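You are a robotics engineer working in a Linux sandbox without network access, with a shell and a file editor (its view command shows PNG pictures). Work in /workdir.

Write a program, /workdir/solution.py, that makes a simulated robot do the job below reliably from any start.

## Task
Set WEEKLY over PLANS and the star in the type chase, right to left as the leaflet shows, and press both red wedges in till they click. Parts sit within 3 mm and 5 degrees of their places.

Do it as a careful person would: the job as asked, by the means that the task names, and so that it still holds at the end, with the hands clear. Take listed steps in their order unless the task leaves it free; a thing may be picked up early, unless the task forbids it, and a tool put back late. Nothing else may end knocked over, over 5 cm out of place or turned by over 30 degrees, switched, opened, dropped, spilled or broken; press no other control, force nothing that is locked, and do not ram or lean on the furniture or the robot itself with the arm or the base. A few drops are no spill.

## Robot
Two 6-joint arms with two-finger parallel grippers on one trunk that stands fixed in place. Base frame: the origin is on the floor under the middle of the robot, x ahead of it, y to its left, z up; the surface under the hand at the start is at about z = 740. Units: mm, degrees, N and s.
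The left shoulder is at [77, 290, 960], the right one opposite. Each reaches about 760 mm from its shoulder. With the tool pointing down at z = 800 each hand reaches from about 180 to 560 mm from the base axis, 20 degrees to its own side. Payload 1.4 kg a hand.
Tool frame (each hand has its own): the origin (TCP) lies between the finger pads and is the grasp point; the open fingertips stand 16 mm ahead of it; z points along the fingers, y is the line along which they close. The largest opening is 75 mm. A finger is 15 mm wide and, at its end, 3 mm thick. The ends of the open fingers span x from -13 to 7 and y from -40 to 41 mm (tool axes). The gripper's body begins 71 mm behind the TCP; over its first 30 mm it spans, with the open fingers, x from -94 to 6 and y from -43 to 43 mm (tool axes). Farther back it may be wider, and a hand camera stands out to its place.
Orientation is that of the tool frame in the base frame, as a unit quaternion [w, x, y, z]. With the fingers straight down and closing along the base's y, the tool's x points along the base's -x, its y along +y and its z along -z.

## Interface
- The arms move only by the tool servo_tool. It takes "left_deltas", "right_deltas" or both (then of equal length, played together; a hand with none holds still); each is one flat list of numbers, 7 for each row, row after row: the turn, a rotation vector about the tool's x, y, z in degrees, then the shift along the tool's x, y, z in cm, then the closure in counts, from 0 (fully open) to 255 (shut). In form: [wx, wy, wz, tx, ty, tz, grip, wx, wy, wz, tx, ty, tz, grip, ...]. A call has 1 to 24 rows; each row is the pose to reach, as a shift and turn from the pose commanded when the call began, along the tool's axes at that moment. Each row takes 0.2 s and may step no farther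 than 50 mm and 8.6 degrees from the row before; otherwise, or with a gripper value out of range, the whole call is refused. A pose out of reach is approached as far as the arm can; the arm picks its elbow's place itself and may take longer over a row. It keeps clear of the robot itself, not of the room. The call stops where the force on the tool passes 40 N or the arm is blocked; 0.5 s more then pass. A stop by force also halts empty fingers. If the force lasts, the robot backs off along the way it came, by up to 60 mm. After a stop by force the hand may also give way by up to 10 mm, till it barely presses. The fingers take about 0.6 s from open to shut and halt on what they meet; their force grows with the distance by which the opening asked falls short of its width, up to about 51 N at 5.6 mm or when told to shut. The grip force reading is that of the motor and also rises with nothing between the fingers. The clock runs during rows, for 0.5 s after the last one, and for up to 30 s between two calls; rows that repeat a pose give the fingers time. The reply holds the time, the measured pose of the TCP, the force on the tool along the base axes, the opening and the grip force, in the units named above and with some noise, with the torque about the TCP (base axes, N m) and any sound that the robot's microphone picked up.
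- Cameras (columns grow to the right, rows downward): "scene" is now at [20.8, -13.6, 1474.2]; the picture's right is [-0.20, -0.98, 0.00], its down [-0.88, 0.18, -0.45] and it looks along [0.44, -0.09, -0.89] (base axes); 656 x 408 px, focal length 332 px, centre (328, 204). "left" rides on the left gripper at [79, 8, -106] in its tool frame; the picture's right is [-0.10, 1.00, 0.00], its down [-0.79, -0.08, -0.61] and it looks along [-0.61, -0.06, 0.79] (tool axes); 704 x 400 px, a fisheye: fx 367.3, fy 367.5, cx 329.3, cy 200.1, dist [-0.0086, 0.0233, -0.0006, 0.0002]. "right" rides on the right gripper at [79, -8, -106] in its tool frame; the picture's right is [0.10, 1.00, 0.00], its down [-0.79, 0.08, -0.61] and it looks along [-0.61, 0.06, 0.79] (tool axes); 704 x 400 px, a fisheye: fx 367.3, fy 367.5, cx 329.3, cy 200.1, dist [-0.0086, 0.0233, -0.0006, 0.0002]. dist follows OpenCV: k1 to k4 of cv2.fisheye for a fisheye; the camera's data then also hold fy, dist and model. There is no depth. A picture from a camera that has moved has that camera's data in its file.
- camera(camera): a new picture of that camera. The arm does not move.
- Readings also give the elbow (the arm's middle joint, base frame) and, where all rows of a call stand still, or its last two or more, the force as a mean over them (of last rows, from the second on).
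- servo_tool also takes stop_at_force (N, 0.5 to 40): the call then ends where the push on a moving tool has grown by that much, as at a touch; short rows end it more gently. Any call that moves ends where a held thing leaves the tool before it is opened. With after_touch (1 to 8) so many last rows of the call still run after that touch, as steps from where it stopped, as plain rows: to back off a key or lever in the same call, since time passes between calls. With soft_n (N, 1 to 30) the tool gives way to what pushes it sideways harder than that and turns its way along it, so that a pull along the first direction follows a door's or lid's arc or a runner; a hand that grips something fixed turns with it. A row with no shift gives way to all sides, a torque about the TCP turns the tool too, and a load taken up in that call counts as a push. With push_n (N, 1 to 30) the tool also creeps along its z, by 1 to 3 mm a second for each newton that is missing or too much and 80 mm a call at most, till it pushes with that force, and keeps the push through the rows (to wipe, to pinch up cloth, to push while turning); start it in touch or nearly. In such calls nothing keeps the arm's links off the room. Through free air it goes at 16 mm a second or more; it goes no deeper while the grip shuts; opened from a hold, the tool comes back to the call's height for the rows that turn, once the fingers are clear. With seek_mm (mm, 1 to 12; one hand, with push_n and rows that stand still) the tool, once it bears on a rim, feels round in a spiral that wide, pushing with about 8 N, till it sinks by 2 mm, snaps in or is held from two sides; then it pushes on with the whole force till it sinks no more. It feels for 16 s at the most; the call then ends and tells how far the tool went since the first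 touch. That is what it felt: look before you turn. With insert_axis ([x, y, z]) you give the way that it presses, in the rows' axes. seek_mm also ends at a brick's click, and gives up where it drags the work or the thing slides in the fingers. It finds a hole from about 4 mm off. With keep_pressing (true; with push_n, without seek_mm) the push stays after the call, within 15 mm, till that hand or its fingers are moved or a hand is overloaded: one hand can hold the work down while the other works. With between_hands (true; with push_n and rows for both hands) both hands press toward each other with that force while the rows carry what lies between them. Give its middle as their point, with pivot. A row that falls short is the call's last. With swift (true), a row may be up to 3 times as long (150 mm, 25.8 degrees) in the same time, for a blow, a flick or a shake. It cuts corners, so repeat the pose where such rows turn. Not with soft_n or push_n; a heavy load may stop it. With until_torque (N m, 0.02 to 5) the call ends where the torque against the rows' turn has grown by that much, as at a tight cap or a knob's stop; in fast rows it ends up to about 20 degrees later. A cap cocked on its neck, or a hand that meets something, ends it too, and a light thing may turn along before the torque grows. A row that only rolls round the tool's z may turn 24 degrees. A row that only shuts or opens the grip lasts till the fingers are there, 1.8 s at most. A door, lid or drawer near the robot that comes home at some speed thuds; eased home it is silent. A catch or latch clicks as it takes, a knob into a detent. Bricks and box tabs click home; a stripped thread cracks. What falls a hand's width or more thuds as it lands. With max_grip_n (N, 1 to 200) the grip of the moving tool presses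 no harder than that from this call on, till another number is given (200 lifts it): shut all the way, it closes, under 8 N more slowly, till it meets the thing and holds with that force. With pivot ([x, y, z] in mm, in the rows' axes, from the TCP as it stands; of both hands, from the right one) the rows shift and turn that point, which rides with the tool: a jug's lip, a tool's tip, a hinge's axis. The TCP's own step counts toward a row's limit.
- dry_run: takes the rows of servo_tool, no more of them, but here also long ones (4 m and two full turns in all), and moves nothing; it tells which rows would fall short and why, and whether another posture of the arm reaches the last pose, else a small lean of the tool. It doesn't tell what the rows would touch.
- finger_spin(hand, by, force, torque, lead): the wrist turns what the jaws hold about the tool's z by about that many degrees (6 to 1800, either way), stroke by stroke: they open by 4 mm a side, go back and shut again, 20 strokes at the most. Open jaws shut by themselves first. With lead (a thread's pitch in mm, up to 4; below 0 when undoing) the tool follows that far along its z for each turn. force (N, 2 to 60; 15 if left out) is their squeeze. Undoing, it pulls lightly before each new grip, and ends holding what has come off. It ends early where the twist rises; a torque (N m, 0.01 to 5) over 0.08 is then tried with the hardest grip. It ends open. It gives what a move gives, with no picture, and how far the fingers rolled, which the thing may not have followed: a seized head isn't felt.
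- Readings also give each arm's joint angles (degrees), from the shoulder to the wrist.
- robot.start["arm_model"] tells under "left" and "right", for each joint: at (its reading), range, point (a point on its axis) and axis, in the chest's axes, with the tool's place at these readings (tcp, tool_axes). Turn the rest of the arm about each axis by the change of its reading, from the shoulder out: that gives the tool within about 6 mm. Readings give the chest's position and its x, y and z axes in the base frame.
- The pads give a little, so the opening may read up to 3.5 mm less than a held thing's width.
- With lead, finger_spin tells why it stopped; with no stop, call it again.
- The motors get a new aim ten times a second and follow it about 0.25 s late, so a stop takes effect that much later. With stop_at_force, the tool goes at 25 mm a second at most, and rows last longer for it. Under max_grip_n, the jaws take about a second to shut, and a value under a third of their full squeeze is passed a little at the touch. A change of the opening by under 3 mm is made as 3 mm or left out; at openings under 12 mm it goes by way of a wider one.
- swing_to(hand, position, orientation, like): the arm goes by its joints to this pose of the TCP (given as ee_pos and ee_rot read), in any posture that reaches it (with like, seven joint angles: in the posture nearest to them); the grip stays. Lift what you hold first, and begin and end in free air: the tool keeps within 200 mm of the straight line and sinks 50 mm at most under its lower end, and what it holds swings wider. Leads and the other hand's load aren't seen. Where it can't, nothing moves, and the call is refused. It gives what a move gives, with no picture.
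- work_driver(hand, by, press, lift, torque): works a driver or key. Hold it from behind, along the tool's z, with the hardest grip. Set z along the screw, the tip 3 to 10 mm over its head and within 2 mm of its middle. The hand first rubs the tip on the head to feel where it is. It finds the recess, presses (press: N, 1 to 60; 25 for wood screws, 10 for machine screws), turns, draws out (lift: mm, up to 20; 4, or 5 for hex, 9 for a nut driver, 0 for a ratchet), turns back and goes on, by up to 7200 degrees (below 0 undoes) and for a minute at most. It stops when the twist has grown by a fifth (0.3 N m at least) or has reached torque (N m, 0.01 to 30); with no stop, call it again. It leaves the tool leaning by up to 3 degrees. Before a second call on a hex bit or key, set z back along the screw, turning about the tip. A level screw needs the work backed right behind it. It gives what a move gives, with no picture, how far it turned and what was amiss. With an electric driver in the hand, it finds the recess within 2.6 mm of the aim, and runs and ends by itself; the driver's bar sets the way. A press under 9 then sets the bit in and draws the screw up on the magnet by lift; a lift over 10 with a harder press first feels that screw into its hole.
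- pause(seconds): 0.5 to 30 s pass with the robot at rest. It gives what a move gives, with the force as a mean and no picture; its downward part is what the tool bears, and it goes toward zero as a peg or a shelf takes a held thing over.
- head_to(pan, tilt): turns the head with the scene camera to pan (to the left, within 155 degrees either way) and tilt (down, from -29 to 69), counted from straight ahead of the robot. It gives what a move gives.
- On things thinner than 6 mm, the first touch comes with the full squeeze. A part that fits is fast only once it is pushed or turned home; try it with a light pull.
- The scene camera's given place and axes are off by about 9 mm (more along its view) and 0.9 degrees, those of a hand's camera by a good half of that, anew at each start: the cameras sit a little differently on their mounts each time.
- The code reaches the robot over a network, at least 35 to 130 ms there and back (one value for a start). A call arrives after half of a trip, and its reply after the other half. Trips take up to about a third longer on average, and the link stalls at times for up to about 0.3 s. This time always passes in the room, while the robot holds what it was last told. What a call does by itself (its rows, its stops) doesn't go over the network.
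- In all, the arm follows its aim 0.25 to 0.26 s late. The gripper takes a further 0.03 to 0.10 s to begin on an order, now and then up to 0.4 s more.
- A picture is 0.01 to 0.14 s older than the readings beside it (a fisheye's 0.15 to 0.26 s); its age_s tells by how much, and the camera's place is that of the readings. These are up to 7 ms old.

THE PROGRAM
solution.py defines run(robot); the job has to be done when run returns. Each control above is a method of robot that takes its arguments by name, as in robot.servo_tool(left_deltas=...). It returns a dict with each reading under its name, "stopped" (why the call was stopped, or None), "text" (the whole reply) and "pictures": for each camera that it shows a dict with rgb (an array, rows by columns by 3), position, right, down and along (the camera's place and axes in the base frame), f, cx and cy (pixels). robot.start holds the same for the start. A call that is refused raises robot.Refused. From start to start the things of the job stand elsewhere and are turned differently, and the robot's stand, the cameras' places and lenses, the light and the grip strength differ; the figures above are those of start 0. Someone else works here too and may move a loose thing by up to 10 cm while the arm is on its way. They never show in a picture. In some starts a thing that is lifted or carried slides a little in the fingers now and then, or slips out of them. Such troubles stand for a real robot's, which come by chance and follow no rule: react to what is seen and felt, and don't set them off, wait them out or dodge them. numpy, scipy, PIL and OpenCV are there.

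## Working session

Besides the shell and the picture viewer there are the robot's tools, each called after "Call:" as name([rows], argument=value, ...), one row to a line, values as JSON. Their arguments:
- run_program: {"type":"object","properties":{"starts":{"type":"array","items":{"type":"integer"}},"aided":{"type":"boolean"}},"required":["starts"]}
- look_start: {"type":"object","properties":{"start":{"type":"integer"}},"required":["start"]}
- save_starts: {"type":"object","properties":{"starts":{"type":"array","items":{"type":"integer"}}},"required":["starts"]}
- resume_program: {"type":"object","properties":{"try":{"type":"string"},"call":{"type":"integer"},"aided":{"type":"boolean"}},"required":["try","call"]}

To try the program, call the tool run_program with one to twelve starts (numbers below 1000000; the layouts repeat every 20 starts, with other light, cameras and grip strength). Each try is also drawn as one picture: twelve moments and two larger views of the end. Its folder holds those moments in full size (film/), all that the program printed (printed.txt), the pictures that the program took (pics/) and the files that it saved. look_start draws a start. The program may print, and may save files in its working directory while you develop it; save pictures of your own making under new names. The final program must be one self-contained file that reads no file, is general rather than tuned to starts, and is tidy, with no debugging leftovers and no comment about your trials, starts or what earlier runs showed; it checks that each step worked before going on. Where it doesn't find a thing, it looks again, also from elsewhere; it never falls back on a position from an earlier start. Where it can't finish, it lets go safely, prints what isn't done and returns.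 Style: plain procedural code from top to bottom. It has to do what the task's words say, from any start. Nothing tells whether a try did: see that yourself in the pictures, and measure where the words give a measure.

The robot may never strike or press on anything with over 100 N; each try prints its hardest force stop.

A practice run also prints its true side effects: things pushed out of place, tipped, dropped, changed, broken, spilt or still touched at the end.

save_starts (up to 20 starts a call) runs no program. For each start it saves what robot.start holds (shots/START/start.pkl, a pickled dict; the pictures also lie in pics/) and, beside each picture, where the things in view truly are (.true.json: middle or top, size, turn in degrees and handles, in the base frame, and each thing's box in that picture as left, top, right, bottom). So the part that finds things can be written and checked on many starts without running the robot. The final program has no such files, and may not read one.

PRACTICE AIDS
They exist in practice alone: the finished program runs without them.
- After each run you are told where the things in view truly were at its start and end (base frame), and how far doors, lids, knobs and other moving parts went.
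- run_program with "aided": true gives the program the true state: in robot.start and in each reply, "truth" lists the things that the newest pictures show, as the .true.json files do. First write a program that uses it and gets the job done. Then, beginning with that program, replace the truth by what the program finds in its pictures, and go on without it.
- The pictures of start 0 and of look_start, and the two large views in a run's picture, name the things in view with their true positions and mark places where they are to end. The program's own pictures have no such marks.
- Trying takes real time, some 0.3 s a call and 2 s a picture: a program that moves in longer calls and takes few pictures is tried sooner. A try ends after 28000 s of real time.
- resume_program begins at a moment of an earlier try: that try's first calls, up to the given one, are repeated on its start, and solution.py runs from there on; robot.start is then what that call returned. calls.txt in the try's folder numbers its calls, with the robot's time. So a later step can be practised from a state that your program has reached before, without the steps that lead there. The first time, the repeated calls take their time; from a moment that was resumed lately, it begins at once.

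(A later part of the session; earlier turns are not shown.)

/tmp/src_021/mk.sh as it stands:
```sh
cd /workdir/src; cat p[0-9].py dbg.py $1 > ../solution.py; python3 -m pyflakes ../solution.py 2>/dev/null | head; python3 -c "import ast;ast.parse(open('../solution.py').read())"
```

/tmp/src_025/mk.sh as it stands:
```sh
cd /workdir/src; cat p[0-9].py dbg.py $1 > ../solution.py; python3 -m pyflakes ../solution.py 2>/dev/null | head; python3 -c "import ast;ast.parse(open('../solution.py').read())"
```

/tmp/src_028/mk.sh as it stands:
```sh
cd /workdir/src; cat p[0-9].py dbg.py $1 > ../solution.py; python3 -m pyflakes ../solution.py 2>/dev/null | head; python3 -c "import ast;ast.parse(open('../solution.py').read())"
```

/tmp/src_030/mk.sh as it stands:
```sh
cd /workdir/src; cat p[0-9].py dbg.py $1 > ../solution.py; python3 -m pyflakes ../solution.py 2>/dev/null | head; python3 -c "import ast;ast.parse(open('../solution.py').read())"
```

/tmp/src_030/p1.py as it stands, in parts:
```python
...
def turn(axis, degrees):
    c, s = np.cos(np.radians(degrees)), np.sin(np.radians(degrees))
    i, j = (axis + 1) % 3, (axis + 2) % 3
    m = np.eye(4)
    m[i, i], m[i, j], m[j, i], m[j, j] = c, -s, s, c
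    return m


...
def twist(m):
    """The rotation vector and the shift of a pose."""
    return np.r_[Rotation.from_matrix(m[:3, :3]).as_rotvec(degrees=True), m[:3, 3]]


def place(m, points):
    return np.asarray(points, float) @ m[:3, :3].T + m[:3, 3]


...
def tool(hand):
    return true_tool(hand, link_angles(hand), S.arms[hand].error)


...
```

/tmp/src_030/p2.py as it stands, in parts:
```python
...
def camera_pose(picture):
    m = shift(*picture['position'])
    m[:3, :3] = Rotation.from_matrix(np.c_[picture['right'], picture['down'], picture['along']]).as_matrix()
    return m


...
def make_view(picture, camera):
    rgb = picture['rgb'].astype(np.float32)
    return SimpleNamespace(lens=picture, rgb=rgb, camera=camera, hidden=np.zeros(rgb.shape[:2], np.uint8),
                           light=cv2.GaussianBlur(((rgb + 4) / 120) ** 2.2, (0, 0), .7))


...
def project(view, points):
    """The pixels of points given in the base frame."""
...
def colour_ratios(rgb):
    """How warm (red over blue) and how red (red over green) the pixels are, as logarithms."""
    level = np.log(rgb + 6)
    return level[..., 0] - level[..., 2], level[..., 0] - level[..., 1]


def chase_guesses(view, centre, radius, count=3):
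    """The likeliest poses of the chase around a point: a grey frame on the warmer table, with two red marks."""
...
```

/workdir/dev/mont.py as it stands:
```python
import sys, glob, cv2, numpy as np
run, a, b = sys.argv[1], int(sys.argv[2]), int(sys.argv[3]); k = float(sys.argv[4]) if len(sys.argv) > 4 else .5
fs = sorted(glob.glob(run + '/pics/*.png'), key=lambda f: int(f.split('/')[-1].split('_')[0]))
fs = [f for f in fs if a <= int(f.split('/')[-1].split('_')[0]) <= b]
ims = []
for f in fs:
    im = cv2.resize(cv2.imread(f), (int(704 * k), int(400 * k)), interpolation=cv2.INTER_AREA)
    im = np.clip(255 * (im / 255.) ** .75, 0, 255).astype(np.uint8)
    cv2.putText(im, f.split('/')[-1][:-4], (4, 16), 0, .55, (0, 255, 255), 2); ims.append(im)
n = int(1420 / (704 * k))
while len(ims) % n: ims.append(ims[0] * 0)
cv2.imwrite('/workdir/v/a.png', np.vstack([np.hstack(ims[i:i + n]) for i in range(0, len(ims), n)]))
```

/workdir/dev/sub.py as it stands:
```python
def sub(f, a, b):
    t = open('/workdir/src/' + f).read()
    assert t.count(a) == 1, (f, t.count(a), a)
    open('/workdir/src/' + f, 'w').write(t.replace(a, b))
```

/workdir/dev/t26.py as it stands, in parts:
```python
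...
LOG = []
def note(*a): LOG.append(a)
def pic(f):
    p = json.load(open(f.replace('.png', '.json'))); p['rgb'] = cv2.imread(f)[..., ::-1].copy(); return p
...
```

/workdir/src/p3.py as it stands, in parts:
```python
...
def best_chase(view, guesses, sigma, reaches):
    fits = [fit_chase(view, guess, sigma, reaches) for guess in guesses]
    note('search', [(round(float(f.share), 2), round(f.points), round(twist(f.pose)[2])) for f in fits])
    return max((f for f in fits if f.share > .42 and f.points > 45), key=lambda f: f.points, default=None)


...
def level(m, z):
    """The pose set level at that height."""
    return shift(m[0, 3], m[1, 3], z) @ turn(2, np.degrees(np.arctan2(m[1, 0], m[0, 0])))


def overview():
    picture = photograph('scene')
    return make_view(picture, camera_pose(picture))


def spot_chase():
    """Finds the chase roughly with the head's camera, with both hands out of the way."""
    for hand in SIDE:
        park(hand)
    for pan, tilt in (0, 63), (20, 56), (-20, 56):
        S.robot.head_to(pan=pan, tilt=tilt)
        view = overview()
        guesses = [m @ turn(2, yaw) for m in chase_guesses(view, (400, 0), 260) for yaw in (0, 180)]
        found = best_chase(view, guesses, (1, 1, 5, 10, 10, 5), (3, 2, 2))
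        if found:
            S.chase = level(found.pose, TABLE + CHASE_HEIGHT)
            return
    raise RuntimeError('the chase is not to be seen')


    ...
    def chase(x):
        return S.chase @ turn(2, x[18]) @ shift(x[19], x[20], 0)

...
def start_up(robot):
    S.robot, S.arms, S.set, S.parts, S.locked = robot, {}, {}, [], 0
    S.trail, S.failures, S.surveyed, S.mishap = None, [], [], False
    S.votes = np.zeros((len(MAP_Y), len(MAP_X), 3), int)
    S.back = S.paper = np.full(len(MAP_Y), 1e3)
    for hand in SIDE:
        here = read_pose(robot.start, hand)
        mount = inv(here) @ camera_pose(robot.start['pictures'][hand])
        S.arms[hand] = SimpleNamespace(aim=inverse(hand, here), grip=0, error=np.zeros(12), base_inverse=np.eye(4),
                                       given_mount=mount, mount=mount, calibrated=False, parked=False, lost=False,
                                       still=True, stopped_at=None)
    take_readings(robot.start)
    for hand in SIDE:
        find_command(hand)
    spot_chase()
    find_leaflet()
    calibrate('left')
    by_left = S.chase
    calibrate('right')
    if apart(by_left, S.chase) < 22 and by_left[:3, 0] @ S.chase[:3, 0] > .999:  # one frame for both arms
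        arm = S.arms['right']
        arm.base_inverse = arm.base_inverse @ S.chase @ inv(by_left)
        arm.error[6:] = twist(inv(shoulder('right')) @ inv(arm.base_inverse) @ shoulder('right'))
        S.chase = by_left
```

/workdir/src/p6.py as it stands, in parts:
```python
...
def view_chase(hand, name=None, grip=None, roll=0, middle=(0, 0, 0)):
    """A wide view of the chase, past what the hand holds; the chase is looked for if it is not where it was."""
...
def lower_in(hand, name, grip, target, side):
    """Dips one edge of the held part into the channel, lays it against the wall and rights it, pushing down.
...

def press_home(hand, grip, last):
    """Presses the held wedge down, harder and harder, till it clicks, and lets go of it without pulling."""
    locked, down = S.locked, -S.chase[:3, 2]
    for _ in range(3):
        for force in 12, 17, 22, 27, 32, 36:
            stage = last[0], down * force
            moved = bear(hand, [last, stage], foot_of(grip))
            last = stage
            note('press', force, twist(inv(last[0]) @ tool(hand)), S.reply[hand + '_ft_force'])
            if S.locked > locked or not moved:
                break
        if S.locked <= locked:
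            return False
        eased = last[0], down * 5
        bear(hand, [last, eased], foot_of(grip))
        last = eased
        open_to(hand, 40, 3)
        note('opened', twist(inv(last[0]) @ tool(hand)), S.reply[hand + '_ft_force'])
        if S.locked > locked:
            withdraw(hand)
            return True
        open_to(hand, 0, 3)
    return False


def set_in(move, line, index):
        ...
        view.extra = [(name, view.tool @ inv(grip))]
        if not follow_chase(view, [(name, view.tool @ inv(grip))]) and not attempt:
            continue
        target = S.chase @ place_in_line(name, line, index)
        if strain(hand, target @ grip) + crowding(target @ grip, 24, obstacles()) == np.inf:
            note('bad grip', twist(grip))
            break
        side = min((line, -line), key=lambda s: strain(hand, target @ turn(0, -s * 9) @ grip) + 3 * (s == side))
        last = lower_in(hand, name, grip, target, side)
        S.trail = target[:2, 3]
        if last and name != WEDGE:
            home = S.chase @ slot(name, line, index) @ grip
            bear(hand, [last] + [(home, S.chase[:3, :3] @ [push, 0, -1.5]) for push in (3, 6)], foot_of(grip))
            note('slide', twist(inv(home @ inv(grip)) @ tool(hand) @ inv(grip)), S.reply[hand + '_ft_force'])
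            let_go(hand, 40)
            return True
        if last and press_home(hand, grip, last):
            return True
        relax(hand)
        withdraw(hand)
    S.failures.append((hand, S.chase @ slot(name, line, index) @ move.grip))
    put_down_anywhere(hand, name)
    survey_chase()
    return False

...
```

Call:
resume_program(try="031_start300", call=426, aided=true)

```text
start 300: the program ran to its end; ended at 849 s after 2 calls; force stops 0; side effects: ty wedge0 is still touched; picture: runs/032_start300/film.png
truly, at the start (base frame, mm): type chase middle [412.0, -48.0, 750.0], turned -42.0 degrees; letter w type block middle [539.0, 335.0, 758.0], turned 117.0 degrees; letter e type block middle [409.0, -375.0, 758.0], turned -176.0 degrees; letter e type block middle [440.0, 332.0, 758.0], turned -119.0 degrees; letter k type block middle [366.0, -456.0, 758.0], turned 9.0 degrees; letter l type block middle [385.0, -334.0, 758.0], turned 100.0 degrees; letter y type block middle [333.0, 221.0, 758.0], turned -103.0 degrees; letter p type block middle [500.0, 161.0, 758.0], turned -67.0 degrees; letter l type block middle [486.0, -333.0, 758.0], turned -128.0 degrees; letter a type block middle [289.0, -317.0, 752.0], turned 96.0 degrees; letter n type block middle [388.0, 234.0, 758.0], turned -15.0 degrees; letter s type block middle [338.0, -234.0, 758.0], turned -124.0 degrees; star type block middle [547.0, 133.0, 758.0], turned 164.0 degrees; locking wedge middle [398.0, 344.0, 756.0], turned 134.0 degrees; locking wedge middle [347.0, 177.0, 756.0], turned 90.0 degrees; letter t type block middle [363.0, 305.0, 758.0], turned -93.0 degrees
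truly, at the end (base frame, mm): type chase middle [411.0, -49.0, 750.0], turned -42.0 degrees; letter w type block middle [473.0, -70.0, 762.0], turned -42.0 degrees; letter e type block middle [440.0, -41.0, 762.0], turned -42.0 degrees; letter k type block middle [425.0, -27.0, 762.0], turned -42.0 degrees; letter l type block middle [409.0, -14.0, 762.0], turned -42.0 degrees; letter y type block middle [395.0, 0.0, 762.0], turned -42.0 degrees; letter p type block middle [442.0, -112.0, 762.0], turned -42.0 degrees; letter l type block middle [427.0, -99.0, 762.0], turned -42.0 degrees; letter a type block middle [412.0, -85.0, 762.0], turned -42.0 degrees; letter n type block middle [394.0, -69.0, 762.0], turned -42.0 degrees; letter s type block middle [378.0, -55.0, 762.0], turned -42.0 degrees; star type block middle [361.0, -40.0, 762.0], turned -42.0 degrees; locking wedge middle [379.0, 14.0, 761.0], turned 138.0 degrees; locking wedge middle [347.0, 177.0, 756.0], turned 90.0 degrees; letter r type block middle [368.0, -417.0, 758.0], turned -86.0 degrees; first type tray middle [442.0, 234.0, 745.0], turned -89.0 degrees
time_s: 848.0
left_ee_pos: [372.4, 24.3, 779.7]
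left_ee_rot: [-0.031, 0.323, 0.946, 0.0]
left_ft_force: [1.1, -1.5, 3.8]
left_mean force: [0.9, -0.45, 33.43]
left_moment: [0.09, 0.05, 0.02]
left_width: 23.1
left_finger_force: 51.0
left_joint angles: [40.6, 56.1, 0.0, 68.7, 58.5, 88.7, 2.8]
left_elbow: [242.3, 144.0, 1107.0]
right_ee_pos: [246.2, -493.7, 937.1]
right_ee_rot: [0.001, 0.281, 0.959, -0.032]
right_ft_force: [-1.0, 0.5, -0.1]
right_mean force: [0.67, -0.04, -1.22]
right_moment: [0.0, 0.05, 0.0]
right_width: 40.1
right_finger_force: 0.1
right_joint angles: [-42.5, 7.8, 0.0, 106.0, 64.5, 93.2, -9.9]
right_elbow: [100.9, -337.9, 1221.8]
left joints allow a turn about the tool's z of: [120.0, -120.0]
chest position: [0.2, 0.0, 959.9]
chest axes: [[1.0, 0.0, 0.0], [0.0, 1.0, 0.0], [0.0, 0.0, 1.0]]
head pan, tilt: [0.0, 63.0]
stops so far: 1
stopped in row 5 (left hand): the arm was
{'name': 'type chase', 'centre': [411.0, -49.0, 750.0], 'size': [178.0, 104.0, 20.0], 'yaw': -42.0, 'tilt': 0, 'foot_top_z': [740.0, 760.0]}
{'name': 'letter w type block', 'centre': [473.0, -70.0, 762.0], 'size': [29.0, 24.0, 23.0], 'yaw': -42.0, 'tilt': 0, 'foot_top_z': [750.0, 773.0]}
{'name': 'letter y type block', 'centre': [395.0, 0.0, 762.0], 'size': [22.0, 24.0, 23.0], 'yaw': -42.0, 'tilt': 0, 'foot_top_z': [750.0, 773.0]}
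{'name': 'locking wedge', 'centre': [379.0, 14.0, 761.0], 'size': [18.0, 24.0, 21.0], 'yaw': 138.0, 'tilt': 0, 'foot_top_z': [750.0, 771.0]}
{'name': 'locking wedge', 'centre': [347.0, 177.0, 756.0], 'size': [18.0, 24.0, 21.0], 'yaw': 90.0, 'tilt': 0, 'foot_top_z': [746.0, 767.0]}
taken
{'name': 'type chase', 'centre': [411.0, -49.0, 750.0], 'size': [178.0, 104.0, 20.0], 'yaw': -42.0, 'tilt': 0, 'foot_top_z': [740.0, 760.0]}
{'name': 'letter w type block', 'centre': [473.0, -70.0, 762.0], 'size': [29.0, 24.0, 23.0], 'yaw': -42.0, 'tilt': 0, 'foot_top_z': [750.0, 773.0]}
{'name': 'letter y type block', 'centre': [395.0, 0.0, 762.0], 'size': [22.0, 24.0, 23.0], 'yaw': -42.0, 'tilt': 0, 'foot_top_z': [750.0, 773.0]}
{'name': 'locking wedge', 'centre': [379.0, 14.0, 761.0], 'size': [18.0, 24.0, 21.0], 'yaw': 138.0, 'tilt': 0, 'foot_top_z': [750.0, 771.0]}
{'name': 'locking wedge', 'centre': [347.0, 177.0, 756.0], 'size': [18.0, 24.0, 21.0], 'yaw': 90.0, 'tilt': 0, 'foot_top_z': [746.0, 767.0]}
```

```bash
cd /workdir; cat > solution.py <<'EOF'
def run(robot):
    r = robot.start
    print([l for l in r['text'].split('\n') if not l.startswith(('right', 'chest', 'head', 'left_elbow', 'truth', 'left joints'))], r['stopped'])
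    for t in r.get('truth', []):
        if 'wedge' in t['name']: print(t['centre'], t['yaw'], t['tilt'])
EOF
grep -h "snap\|pop\|press \|home \|opened" runs/025_start63/notes.txt | cut -c1-200 | tail -24
```

```text
 313.8 #144 p39 home [-0.2  0.4  0.1 -8.3 -0.2  0.9] 7.90 [2.0, -3.0, 4.4]
 626.5 #308 p66 home [ 0.2  0.3  0.3 -7.7  0.3  0.4] 7.82 [2.7, -2.0, 2.7]
 676.5 #333 p69 home [ 0.1 -0.6  0.2 -5.   1.4 -0.2] 8.10 [1.8, 4.8, 4.8]
 742.0 #368 p74 home [-0.3 -0.2  0.2 -5.8 -0.2  0.9] 8.12 [1.7, 4.2, 5.7]
 774.7 #386 p77 home [-0.3  0.2 -0.1 -7.2  1.3  0.4] 8.53 [-0.9, -3.8, 5.7]
 818.5 #407 p80 home [ 0.6 -0.4  0.4 -5.3  1.1  0.7] 7.64 [2.3, -1.4, 3.6]
 857.9 #428 p83 home [ 0.1  0.  -0.3 -6.7  0.8  2. ] 7.76 [2.9, -2.7, 3.5]
 893.5 #449 p86 home [-0.2 -0.4  0.2 -4.7  0.  -0.2] 8.06 [3.5, -1.3, 3.3]
 965.3 #487 p91 home [ 0.2  0.4 -0.1 -6.4  1.7 -1. ] 8.53 [0.3, 1.3, 8.2]
1012.9 #511 p94 home [ 0.1 -0.4  0.2 -4.9  0.2  0.3] 7.91 [2.6, -1.7, 3.9]
1054.8 #535 p97 home [-0.1  0.1  0.1 -7.1 -0.3  1.8] 7.25 [2.2, -3.2, 3.5]
1146.7 #584 p106 home [  0.5   1.4   0.1 -11.4   2.9  -0.7] 8.51 [-0.4, -0.6, 12.7]
1198.9 #611 p111 home [-0.2 -0.5  0.2  1.6 -0.4 -0.4] 7.81 [2.4, -1.2, 3.5]
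1200.6 #612 p111 press 12 [ 0.1 -0.5 -0.2 -2.4  0.2  0.5] [0.1, -1.7, 10.5]
1202.5 #613 p111 press 17 [-0.2 -0.7 -0.4 -3.   1.7  1.7] [0.1, -0.7, 16.1]
1202.5 #614 p111 !! servo_tool None ['heard: snap']
1204.1 #614 p111 press 22 [-0.6 -0.8 -0.2 -3.2  3.3  3.6] [-0.6, -0.5, 20.6]
1208.0 #617 p111 opened [ 0.3 -0.2  0.  -0.8 -0.5  0.8] [-1.0, 0.0, 0.7]
1261.3 #644 p115 home [-0.   0.1  0.3  1.4  0.4 -0.7] 6.65 [2.0, -1.7, 2.1]
1263.0 #645 p115 press 12 [-0.2 -0.1 -0.2 -0.3  1.9  1.9] [-0.4, -0.3, 9.1]
1264.6 #646 p115 press 17 [-0.4 -0.1 -0.2 -1.   2.8  3.3] [0.1, 1.0, 15.2]
1264.6 #647 p115 !! servo_tool None ['heard: snap']
1266.2 #647 p115 press 22 [-0.7 -0.2 -0.   0.3  4.1  5.1] [-1.3, 1.5, 21.4]
1270.1 #650 p115 opened [ 0.1  0.1 -0.2 -0.8  0.4  1.9] [0.0, 0.3, -0.2]
```

Call:
resume_program(try="031_start300", call=426, aided=false)

```text
start 300: the program ran to its end; ended at 848 s after 0 calls; force stops 0; side effects: ty wedge0 is still touched; picture: runs/033_start300/film.png
truly, at the start (base frame, mm): type chase middle [412.0, -48.0, 750.0], turned -42.0 degrees; letter w type block middle [539.0, 335.0, 758.0], turned 117.0 degrees; letter e type block middle [409.0, -375.0, 758.0], turned -176.0 degrees; letter e type block middle [440.0, 332.0, 758.0], turned -119.0 degrees; letter k type block middle [366.0, -456.0, 758.0], turned 9.0 degrees; letter l type block middle [385.0, -334.0, 758.0], turned 100.0 degrees; letter y type block middle [333.0, 221.0, 758.0], turned -103.0 degrees; letter p type block middle [500.0, 161.0, 758.0], turned -67.0 degrees; letter l type block middle [486.0, -333.0, 758.0], turned -128.0 degrees; letter a type block middle [289.0, -317.0, 752.0], turned 96.0 degrees; letter n type block middle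 [388.0, 234.0, 758.0], turned -15.0 degrees; letter s type block middle [338.0, -234.0, 758.0], turned -124.0 degrees; star type block middle [547.0, 133.0, 758.0], turned 164.0 degrees; locking wedge middle [398.0, 344.0, 756.0], turned 134.0 degrees; locking wedge middle [347.0, 177.0, 756.0], turned 90.0 degrees; letter t type block middle [363.0, 305.0, 758.0], turned -93.0 degrees
truly, at the end (base frame, mm): type chase middle [411.0, -49.0, 750.0], turned -42.0 degrees; letter w type block middle [473.0, -70.0, 762.0], turned -42.0 degrees; letter e type block middle [440.0, -41.0, 762.0], turned -42.0 degrees; letter k type block middle [425.0, -27.0, 762.0], turned -42.0 degrees; letter l type block middle [409.0, -14.0, 762.0], turned -42.0 degrees; letter y type block middle [395.0, 0.0, 762.0], turned -42.0 degrees; letter p type block middle [442.0, -112.0, 762.0], turned -42.0 degrees; letter l type block middle [427.0, -99.0, 762.0], turned -42.0 degrees; letter a type block middle [412.0, -85.0, 762.0], turned -42.0 degrees; letter n type block middle [394.0, -69.0, 762.0], turned -42.0 degrees; letter s type block middle [378.0, -55.0, 762.0], turned -42.0 degrees; star type block middle [361.0, -40.0, 762.0], turned -42.0 degrees; locking wedge middle [379.0, 14.0, 761.0], turned 138.0 degrees; locking wedge middle [347.0, 177.0, 756.0], turned 90.0 degrees; letter r type block middle [368.0, -417.0, 758.0], turned -86.0 degrees; first type tray middle [442.0, 234.0, 745.0], turned -89.0 degrees
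['time_s: 848.0', 'left_ee_pos: [372.4, 24.3, 779.7]', 'left_ee_rot: [-0.031, 0.323, 0.946, 0.0]', 'left_ft_force: [1.1, -1.5, 3.8]', 'left_mean force: [0.9, -0.45, 33.43]', 'left_moment: [0.09, 0.05, 0.02]', 'left_width: 23.1', 'left_finger_force: 51.0', 'left_joint angles: [40.6, 56.1, 0.0, 68.7, 58.5, 88.7, 2.8]', 'stops so far: 1', 'stopped in row 5 (left hand): the arm was blocked; the commanded pose is now the measured one'] stopped in row 5 (left hand): the arm was blocked; the commanded pose is now the measured one
```

Call:
resume_program(try="031_start300", call=420, aided=false)

```text
start 300: the program ran to its end; ended at 838 s after 0 calls; force stops 0; side effects: ty wedge0 is still touched; picture: runs/034_start300/film.png
truly, at the start (base frame, mm): type chase middle [412.0, -48.0, 750.0], turned -42.0 degrees; letter w type block middle [539.0, 335.0, 758.0], turned 117.0 degrees; letter e type block middle [409.0, -375.0, 758.0], turned -176.0 degrees; letter e type block middle [440.0, 332.0, 758.0], turned -119.0 degrees; letter k type block middle [366.0, -456.0, 758.0], turned 9.0 degrees; letter l type block middle [385.0, -334.0, 758.0], turned 100.0 degrees; letter y type block middle [333.0, 221.0, 758.0], turned -103.0 degrees; letter p type block middle [500.0, 161.0, 758.0], turned -67.0 degrees; letter l type block middle [486.0, -333.0, 758.0], turned -128.0 degrees; letter a type block middle [289.0, -317.0, 752.0], turned 96.0 degrees; letter n type block middle [388.0, 234.0, 758.0], turned -15.0 degrees; letter s type block middle [338.0, -234.0, 758.0], turned -124.0 degrees; star type block middle [547.0, 133.0, 758.0], turned 164.0 degrees; locking wedge middle [398.0, 344.0, 756.0], turned 134.0 degrees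; locking wedge middle [347.0, 177.0, 756.0], turned 90.0 degrees; letter t type block middle [363.0, 305.0, 758.0], turned -93.0 degrees
truly, at the end (base frame, mm): type chase middle [411.0, -49.0, 750.0], turned -42.0 degrees; letter w type block middle [473.0, -70.0, 762.0], turned -42.0 degrees; letter e type block middle [455.0, -54.0, 762.0], turned -42.0 degrees; letter e type block middle [440.0, -41.0, 762.0], turned -42.0 degrees; letter k type block middle [425.0, -27.0, 762.0], turned -42.0 degrees; letter l type block middle [409.0, -14.0, 762.0], turned -42.0 degrees; letter y type block middle [395.0, 0.0, 762.0], turned -42.0 degrees; letter p type block middle [442.0, -112.0, 762.0], turned -42.0 degrees; letter l type block middle [427.0, -99.0, 762.0], turned -42.0 degrees; letter a type block middle [412.0, -85.0, 762.0], turned -42.0 degrees; letter n type block middle [394.0, -69.0, 762.0], turned -42.0 degrees; letter s type block middle [378.0, -55.0, 762.0], turned -42.0 degrees; star type block middle [361.0, -40.0, 762.0], turned -42.0 degrees; locking wedge middle [379.0, 14.0, 761.0], turned 138.0 degrees; locking wedge middle [347.0, 177.0, 756.0], turned 90.0 degrees; letter r type block middle [368.0, -417.0, 758.0], turned -86.0 degrees
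['time_s: 838.1', 'left_ee_pos: [372.4, 24.1, 779.8]', 'left_ee_rot: [-0.031, 0.323, 0.946, -0.001]', 'left_ft_force: [0.6, 0.2, 9.0]', 'left_mean force: [0.21, -0.07, 9.34]', 'left_moment: [-0.19, -0.14, -0.11]', 'left_width: 23.1', 'left_finger_force: 51.0', 'left_joint angles: [40.6, 56.0, 0.0, 68.8, 58.5, 88.6, 2.9]', 'heard: snap'] None
```

```bash
cd /workdir; cp /tmp/final_d.py solution.py; grep -n "def photograph" -A8 src/p2.py; ls runs/031_start302/pics/*.png | sed 's/.*\///;s/.png//;s/_left/L/;s/_right/R/' | sort -n | tr '\n' ' '; python3 dev/mont.py runs/031_start302 170 345 .4
```

```text
81:def photograph(camera):
82-    reply = S.robot.camera(camera=camera)
83-    listen(reply)
84-    return reply['pictures'][camera]
85-
86-
87-def make_view(picture, camera):
88-    rgb = picture['rgb'].astype(np.float32)
89-    return SimpleNamespace(lens=picture, rgb=rgb, camera=camera, hidden=np.zeros(rgb.shape[:2], np.uint8),
000L 000R 000_scene 007_scene 011L 013L 016L 018L 021L 023L 026L 030L 036R 038R 041R 043R 046R 048R 051R 055R 059R 063R 066R 070R 075L 078L 086L 097L 104R 112R 122R 126R 135R 145R 148R 156R 158R 161R 171R 173R 179R 182R 184R 194R 196R 200L 213L 218L 224L 227L 231_scene 234L 238_scene 241L 243L 254L 256L 260_scene 263L 265L 267L 273R 284R 290L 303L 306L 308L 310L 316R 327R 329R 335L 350L 353L 355L 357L 362R 374R 376R 382L 391L 401L 404L 406L 409L 413L 416L 418L 422L 426L 428L 431L 434L 439R 441R 444R 447R 451L 456L 459L 462L 465L 468R 471R 474R 477R 479R 481R 483R 486R 489R 492R 494R 498R 501L 504L 507L 510L 513L 518L 523R 526R 
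```

View /workdir/v/a.png

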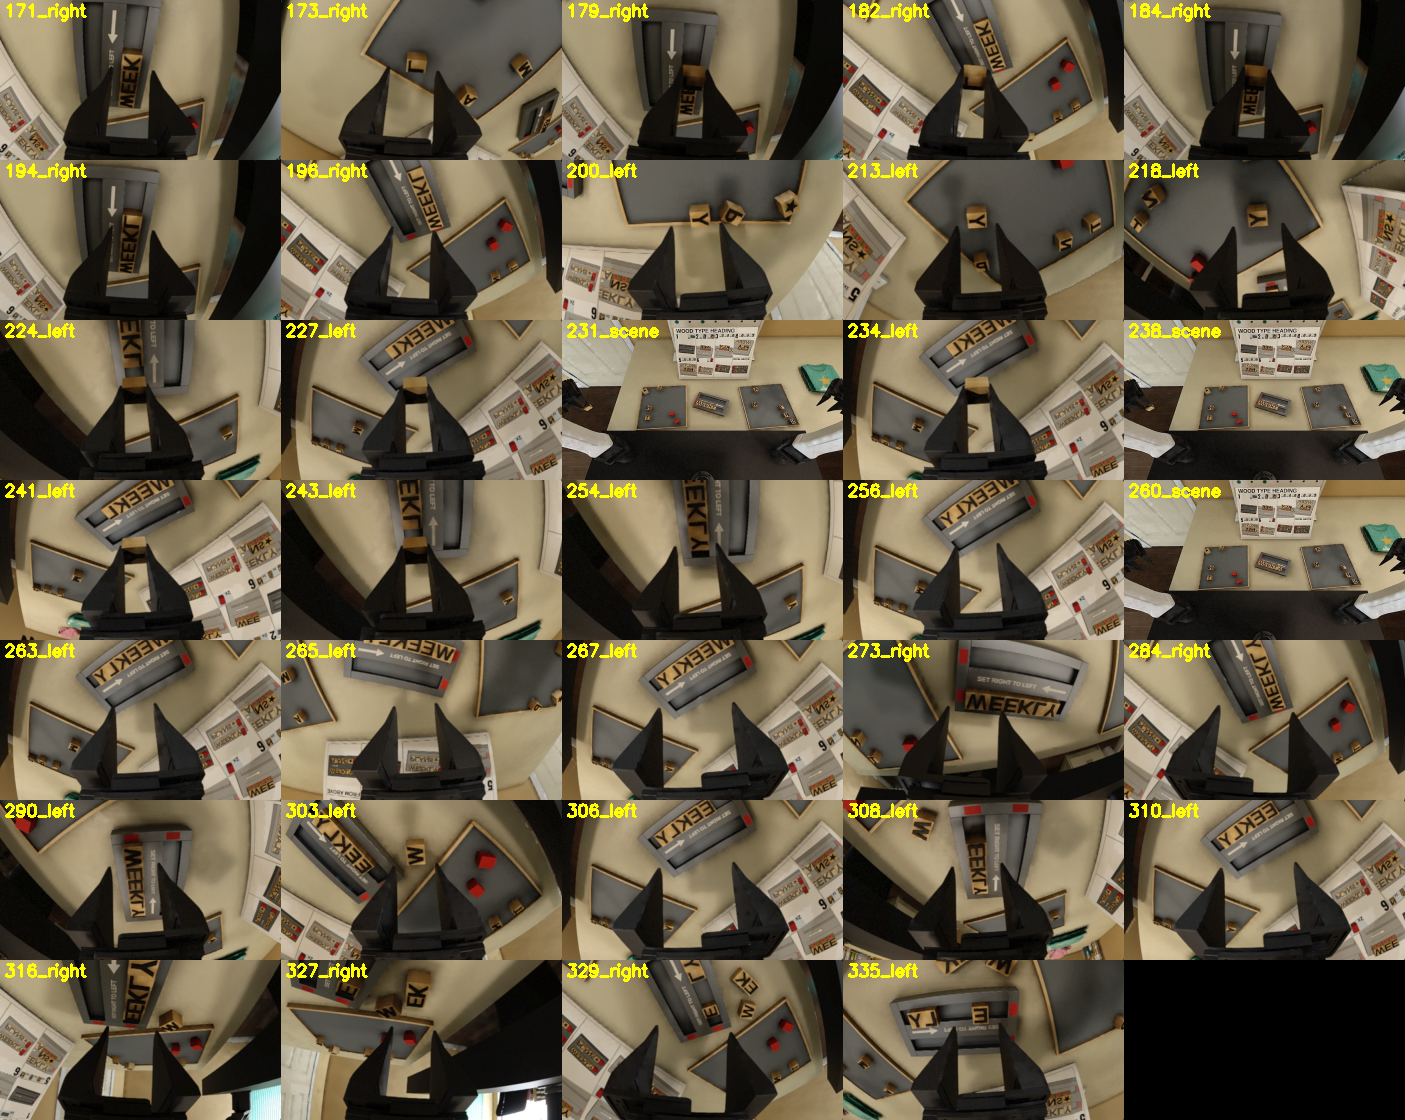

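```bash
cd /workdir; python3 - <<'EOF'
import cv2, numpy as np, glob
def im(p, box=(0, 300, 130, 560), k=1.1):
    i = cv2.imread(glob.glob(p)[0])[box[0]:box[1], box[2]:box[3]]; i = cv2.resize(i, None, fx=k, fy=k, interpolation=cv2.INTER_CUBIC)
    i = np.clip(255 * (i / 255.) ** .7, 0, 255).astype(np.uint8); cv2.putText(i, p[9:], (4, 16), 0, .5, (0, 255, 255), 2); return i
r = 'runs/031_start302/pics/'
last = sorted(glob.glob('runs/028_start202/pics/*t.png'), key=lambda f: int(f.split('/')[-1].split('_')[0]))[-1]
A = [im(r + '011_left.png'), im(r + '036_right.png'), im(r + '273_right.png')]
B = [im(r + '227_left.png'), im('runs/028_start202/pics/011_left.png'), im(last)]
cv2.imwrite('v/a.png', np.vstack([np.hstack(A), np.hstack(B)]))
EOF
```

```text
Traceback (most recent call last):
  File "<stdin>", line 8, in <module>
  File "<stdin>", line 3, in im
IndexError: list index out of range
```

View /workdir/v/a.png

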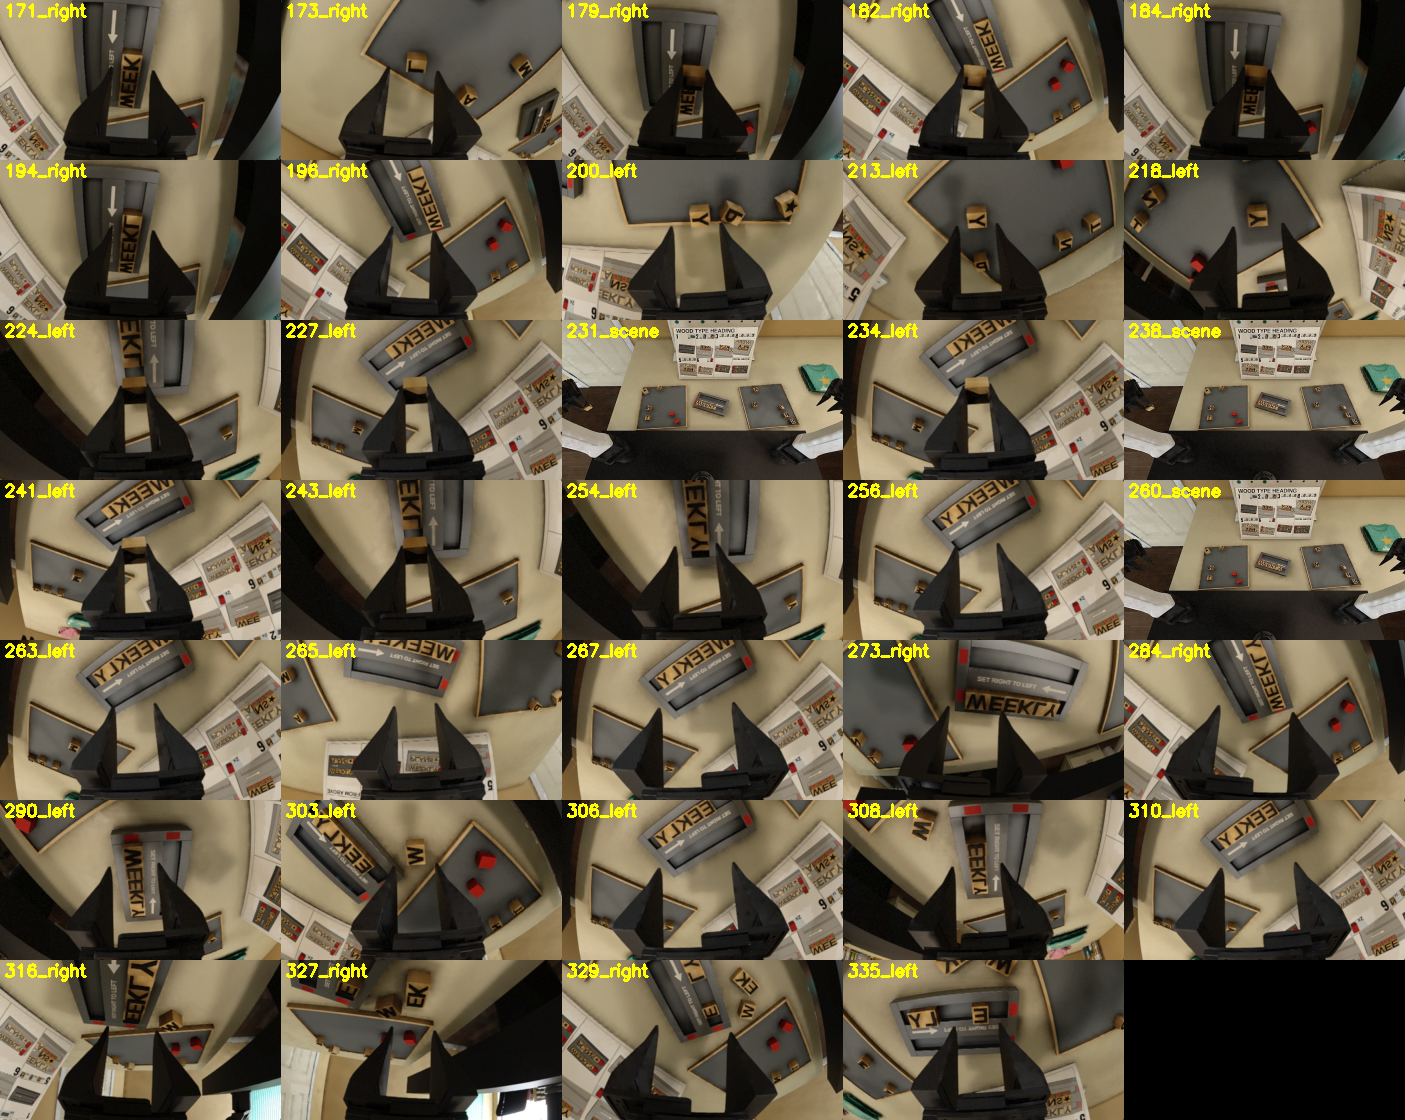

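```bash
cd /workdir; export OMP_NUM_THREADS=1; python3 - <<'EOF'
import cv2, numpy as np, glob
def im(p, box=(0, 300, 130, 560), k=1.1):
    i = cv2.imread(p)[box[0]:box[1], box[2]:box[3]]; i = cv2.resize(i, (470, 330), interpolation=cv2.INTER_CUBIC)
    i = np.clip(255 * (i / 255.) ** .7, 0, 255).astype(np.uint8); cv2.putText(i, p[9:], (4, 16), 0, .5, (0, 255, 255), 2); return i
r = 'runs/031_start302/pics/'
cv2.imwrite('v/a.png', np.hstack([im(r + '007_scene.png', (160, 260, 280, 422)), im(r + '011_left.png'), im(r + '273_right.png')]))
EOF
grep -n "def chase_model" -B14 -A34 src/p2.py; cd dev; cat > t36.py <<'EOF'
import sys
args = sys.argv[1:]; sys.argv = ['']
exec(open('t26.py').read())
for run in args:
    S.set = {}; LOG.clear()
    f = sorted(glob.glob(run + '/pics/*scene.png'))[1]; sc = pic(f)
    view = make_view(sc, camera_pose(sc)); found = best_chase(view, [m @ turn(2, y) for m in chase_guesses(view, (400, 0), 260) for y in (0, 180)], (1, 1, 5, 10, 10, 5), (3, 2, 2))
    print(run[-12:], LOG[0][1][:4])
EOF
python3 t36.py ../runs/031_* ../runs/028_start202 ../runs/026_start102
```

```text
176-    """The ends of a level outline's edges, and how far the eye lies to the right of each."""
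177-    a = np.c_[np.asarray(loop, float), np.full(len(loop), float(z))]
178-    b = np.roll(a, -1, 0)
179-    return a, b, np.cross(eye - a, unit(b - a))[:, 2]
180-
181-
182-def rectangle(x, y, half_x, half_y):
183-    return np.array([(-1, -1), (1, -1), (1, 1), (-1, 1)]) * [half_x, half_y] + [x, y]
184-
185-
186-ARROW = np.array([(24.1, 0), (36.3, -6.05), (36.3, -2), (66.3, -2), (66.3, 2), (36.3, 2), (36.3, 6.05)])
187-MARKS = [rectangle(-81.95, line * CHANNEL_MIDDLE, 5.15, 9.05) for line in LINES]
188-
189-
190:def chase_model(_, eye):
191-    a, b, facing = loop_edges(rectangle(0, 0, *CHASE_HALF), 0, eye)
192-    far, near, foot = facing < -3, facing > .14 * eye[2], np.array([0, 0, CHASE_HEIGHT])
193-    rows = [edges(a[far], b[far], ANY, 3), edges(a[near], b[near], BRIGHT, 3),
194-            edges(a[near] - foot, b[near] - foot, -WARM, 6), edges(*loop_edges(ARROW, 0, eye)[:2], WARM, 1.5)]
195-    for line, mark in zip(LINES, MARKS):
196-        rows.append(edges(*loop_edges(mark, 0, eye)[:2], RED, 1.5))
197-        for z, bevel, colour, step in (0, .3, BRIGHT, 3), (-CHANNEL_DEPTH, 0, -BRIGHT, 6):
198-            outline = rectangle(0, line * CHANNEL_MIDDLE, CHANNEL_END + bevel, CHANNEL_HALF + bevel)
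199-            a, b, facing = loop_edges(outline[::-1], z, eye)
200-            rows.append(edges(a[facing > .14 * eye[2]], b[facing > .14 * eye[2]], colour, step))
201-    return np.vstack(rows)
202-
203-
204-def silhouette(points, eye, colour, step=1.5):
205-    ahead = unit(points.mean(0) - eye)
206-    right = unit(np.cross(ahead, np.eye(3)[abs(ahead).argmin()]))
207-    rays = (points - eye) / ((points - eye) @ ahead)[:, None]
208-    flat = np.c_[rays @ right, rays @ np.cross(right, ahead)].astype(np.float32)
209-    a = points[cv2.convexHull(flat * 100, returnPoints=False).ravel()]
210-    return edges(a, np.roll(a, -1, 0), colour, step)
211-
212-
213-def part_model(name, up=(0, 0, 1)):
214-    """The edges of a part whose side with the normal up is uppermost."""
215-    points, top = solid(name), half_size(name)[2]
216-    axis = np.abs(up).argmax()
217-    up = np.eye(3)[axis] * np.sign(up[axis])
218-    roof = points[points @ up > (points @ up).max() - 4.5]
219-    across = np.roll(up, 1)
220-    roof = roof[np.arctan2((roof - roof.mean(0)) @ np.cross(up, across), (roof - roof.mean(0)) @ across).argsort()]
221-
222-    def model(_, eye):
223-        rows = [silhouette(points, eye, ANY, 2.)]
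224-        if name not in OUTLINES or up[2] < 1:
031_start300 [(0.81, 434, -43), (0.69, 369, 137), (0.11, 51, -70), (0.08, 37, 108)]
031_start301 [(0.85, 453, -56), (0.72, 386, 125), (0.13, 67, -85), (0.09, 44, 96)]
031_start302 [(0.24, 125, -115), (0.67, 346, 70), (0.12, 58, -56), (0.05, 24, 126)]
031_start303 [(0.72, 347, 55), (0.61, 294, -125), (0.13, 65, 81), (0.09, 46, -99)]
031_start305 [(0.74, 261, 173), (0.64, 228, -7), (0.17, 92, -7), (0.16, 88, 173)]
031_start306 [(0.78, 278, -169), (0.62, 220, 11), (0.09, 49, 159), (0.06, 30, -21)]
031_start307 [(0.81, 286, 170), (0.63, 222, -10), (0.08, 44, 141), (0.06, 33, -41)]
031_start308 [(0.77, 413, 147), (0.66, 355, -33), (0.11, 54, 94), (0.09, 41, -85)]
031_start309 [(0.74, 393, -34), (0.65, 345, 146), (0.12, 56, -63), (0.07, 32, 113)]
031_start323 [(0.75, 361, 55), (0.62, 297, -125), (0.07, 39, -16), (0.06, 30, 164)]
028_start202 [(0.79, 410, -110), (0.68, 351, 70), (0.08, 42, 90), (0.06, 32, -91)]
026_start102 [(0.8, 416, -110), (0.7, 360, 70), (0.16, 85, 94), (0.15, 83, -86)]
```

View /workdir/v/a.png

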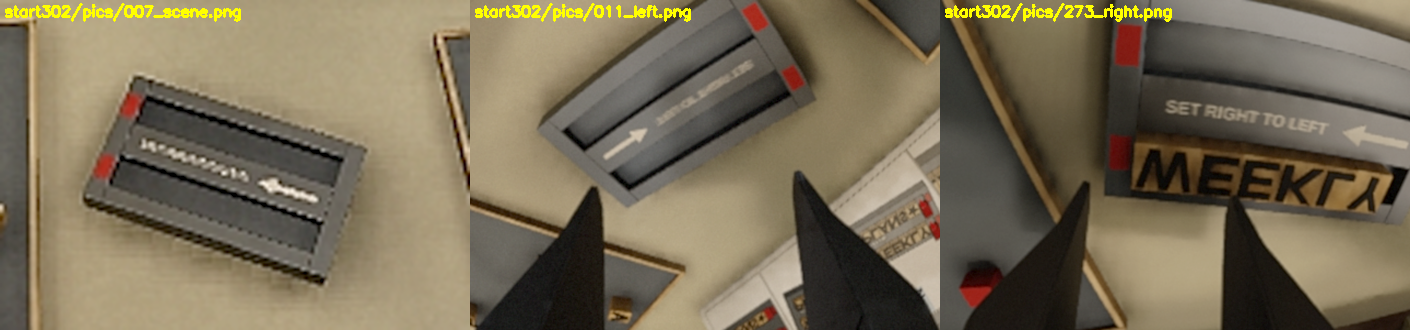

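```bash
cd /workdir/dev; export OMP_NUM_THREADS=1; python3 - <<'EOF'
from sub import sub
sub('p3.py', '''def overview():
''', '''def right_way_round(view, m):
    """The chase's pose, turned end for end if the view shows both red marks at the other end."""
    def redness(way):
        pixels = project(view, place(way, [(*mark.mean(0), 0) for mark in MARKS]))
        return colour_ratios(cv2.remap(view.rgb, pixels[None].astype(np.float32), None, cv2.INTER_LINEAR))[1].min()

    other = m @ turn(2, 180)
    note('way', redness(m), redness(other))
    return other if redness(other) > redness(m) + .3 else m


def overview():
''')
sub('p3.py', "for m in chase_guesses(view, (400, 0), 260) for yaw in (0, 180)]", "for m in chase_guesses(view, (400, 0), 260) for yaw in (0, -4, 4, 180)]")
sub('p3.py', "S.chase = level(found.pose, TABLE + CHASE_HEIGHT)", "S.chase = level(right_way_round(view, found.pose), TABLE + CHASE_HEIGHT)")
sub('p3.py', '''        S.chase = by_left
''', '''        S.chase = by_left
    view = view_chase('right')
    S.chase = right_way_round(view, S.chase)
''')
sub('p6.py', '''def press_home(hand, grip, last):
    """Presses the held wedge down, harder and harder, till it clicks, and lets go of it without pulling."""
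    locked, down = S.locked, -S.chase[:3, 2]
''', '''def press_home(hand, grip, last, locked):
    """Presses the held wedge down, harder and harder, till it has clicked, and lets go of it without pulling.

    So many wedges were locked before this one was lowered; it may have clicked on the way down.
    """
    down = -S.chase[:3, 2]
''')
sub('p6.py', '''        last = lower_in(hand, name, grip, target, side)
''', '''        locked = S.locked
        last = lower_in(hand, name, grip, target, side)
        if not last and S.locked > locked:
            last = tool(hand), np.zeros(3)
''')
sub('p6.py', "if last and press_home(hand, grip, last):", "if last and press_home(hand, grip, last, locked):")
EOF
cat > t36.py <<'EOF'
import sys
args = sys.argv[1:]; sys.argv = ['']
exec(open('t26.py').read())
R = []
for run in args:
    S.set = {}; LOG.clear()
    f = sorted(glob.glob(run + '/pics/*scene.png'))[1]; sc = pic(f)
    view = make_view(sc, camera_pose(sc)); found = best_chase(view, [m @ turn(2, y) for m in chase_guesses(view, (400, 0), 260) for y in (0, -4, 4, 180)], (1, 1, 5, 10, 10, 5), (3, 2, 2))
    m = right_way_round(view, found.pose); back = right_way_round(view, m @ turn(2, 180))
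    R.append((int(run.split('start')[1]) % 20, round(twist(level(m, 0))[2]), round(float(found.share), 2), round(float(LOG[1][1]), 2), round(float(LOG[1][2]), 2), np.allclose(back, m), sum(f[0] > .42 for f in LOG[0][1][:4])))
for k in range(20): print(k, [r[1] for r in R if r[0] == k], end=' | ')
A = np.array(R, float); print('\nshare min', A[:, 2].min(), 'red at marks', A[:, 3].min(), A[:, 3].max(), 'other end', A[:, 4].min(), A[:, 4].max(), 'flip undone', A[:, 5].mean(), 'converged', np.bincount(A[:, 6].astype(int)))
EOF
python3 t36.py ../runs/02[678]_* ../runs/03[01]_*
```

```text
0 [-42, -41, -43] | 1 [-55, -55, -56] | 2 [-110, -110, -110] | 3 [55, 55, 54, 56, 55, 55] | 4 [-28, -27, -28] | 5 [173, 174, 173] | 6 [-170, -170, -169] | 7 [169, 171, 170] | 8 [147, 148, 147] | 9 [-34, -35, -33, -34] | 10 [40, 40] | 11 [-108, -109] | 12 [-173, -172] | 13 [111, 110] | 14 [53, 53] | 15 [178, 178] | 16 [28, 28] | 17 [-12, -12] | 18 [144, 144] | 19 [7, 6] | 
share min 0.61 red at marks 1.01 1.72 other end -0.04 0.22 flip undone 1.0 converged [ 0  0  1  0 53]
```

```bash
cd /workdir; df -h /workdir | tail -1; cp -r src /tmp/src_035; sh src/mk.sh; cat dev/s.sh dev/sm.py | head -50
```

```text
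/dev/vda        252G  8.5G   73G  11% /
python3 /workdir/dev/sm.py "$@" | sed 's/runs.0.._//; s/ h-\?[0-3] / /g; s/inspect/i/g; s/ c[0-4] / /g; s/STAGE put/SP/g; s/!!snap/K/g; s/| #[0-9]* /|/g; s/TESTDROP/DROP/g; s/ dropped//g'
import sys,re
for d in sys.argv[1:]:
    L=open(d+'/notes.txt').read().split('\n')
    out=[]
    for l in L:
        w=l.split()
        if len(w)<4: continue
        k=w[3]
        if k=='=====': out.append('\n' if 0 else '| '+w[1]+' '+w[4]+w[5][0].upper()+' c'+w[6].split('.')[0]+('' if l.endswith('None') else ' STAGE'))
        elif k in('TESTDROP','blocked','GAVE','wiggled','dropped','crowded','inspect','bad','no','not','put'): out.append(k)
        elif k=='home':
            z=float(re.findall(r'-?\d+\.\d*',l.split('home')[1])[5]); out.append('h%.0f'%z)
        elif k=='!!': out.append('!!'+re.sub(r"servo_tool|None|heard: |[\[\]']",'',' '.join(w[4:])).strip()[:50])
        elif k=='survey': out.append('s')
        elif k=='down':
            v=[float(x) for x in re.findall(r'-?\d+\.\d*',l.split('down')[1])]
            if max(map(abs,v[3:6]))>3: out.append('down%s'%v[3:6])
    print(d,' '.join(out))
```

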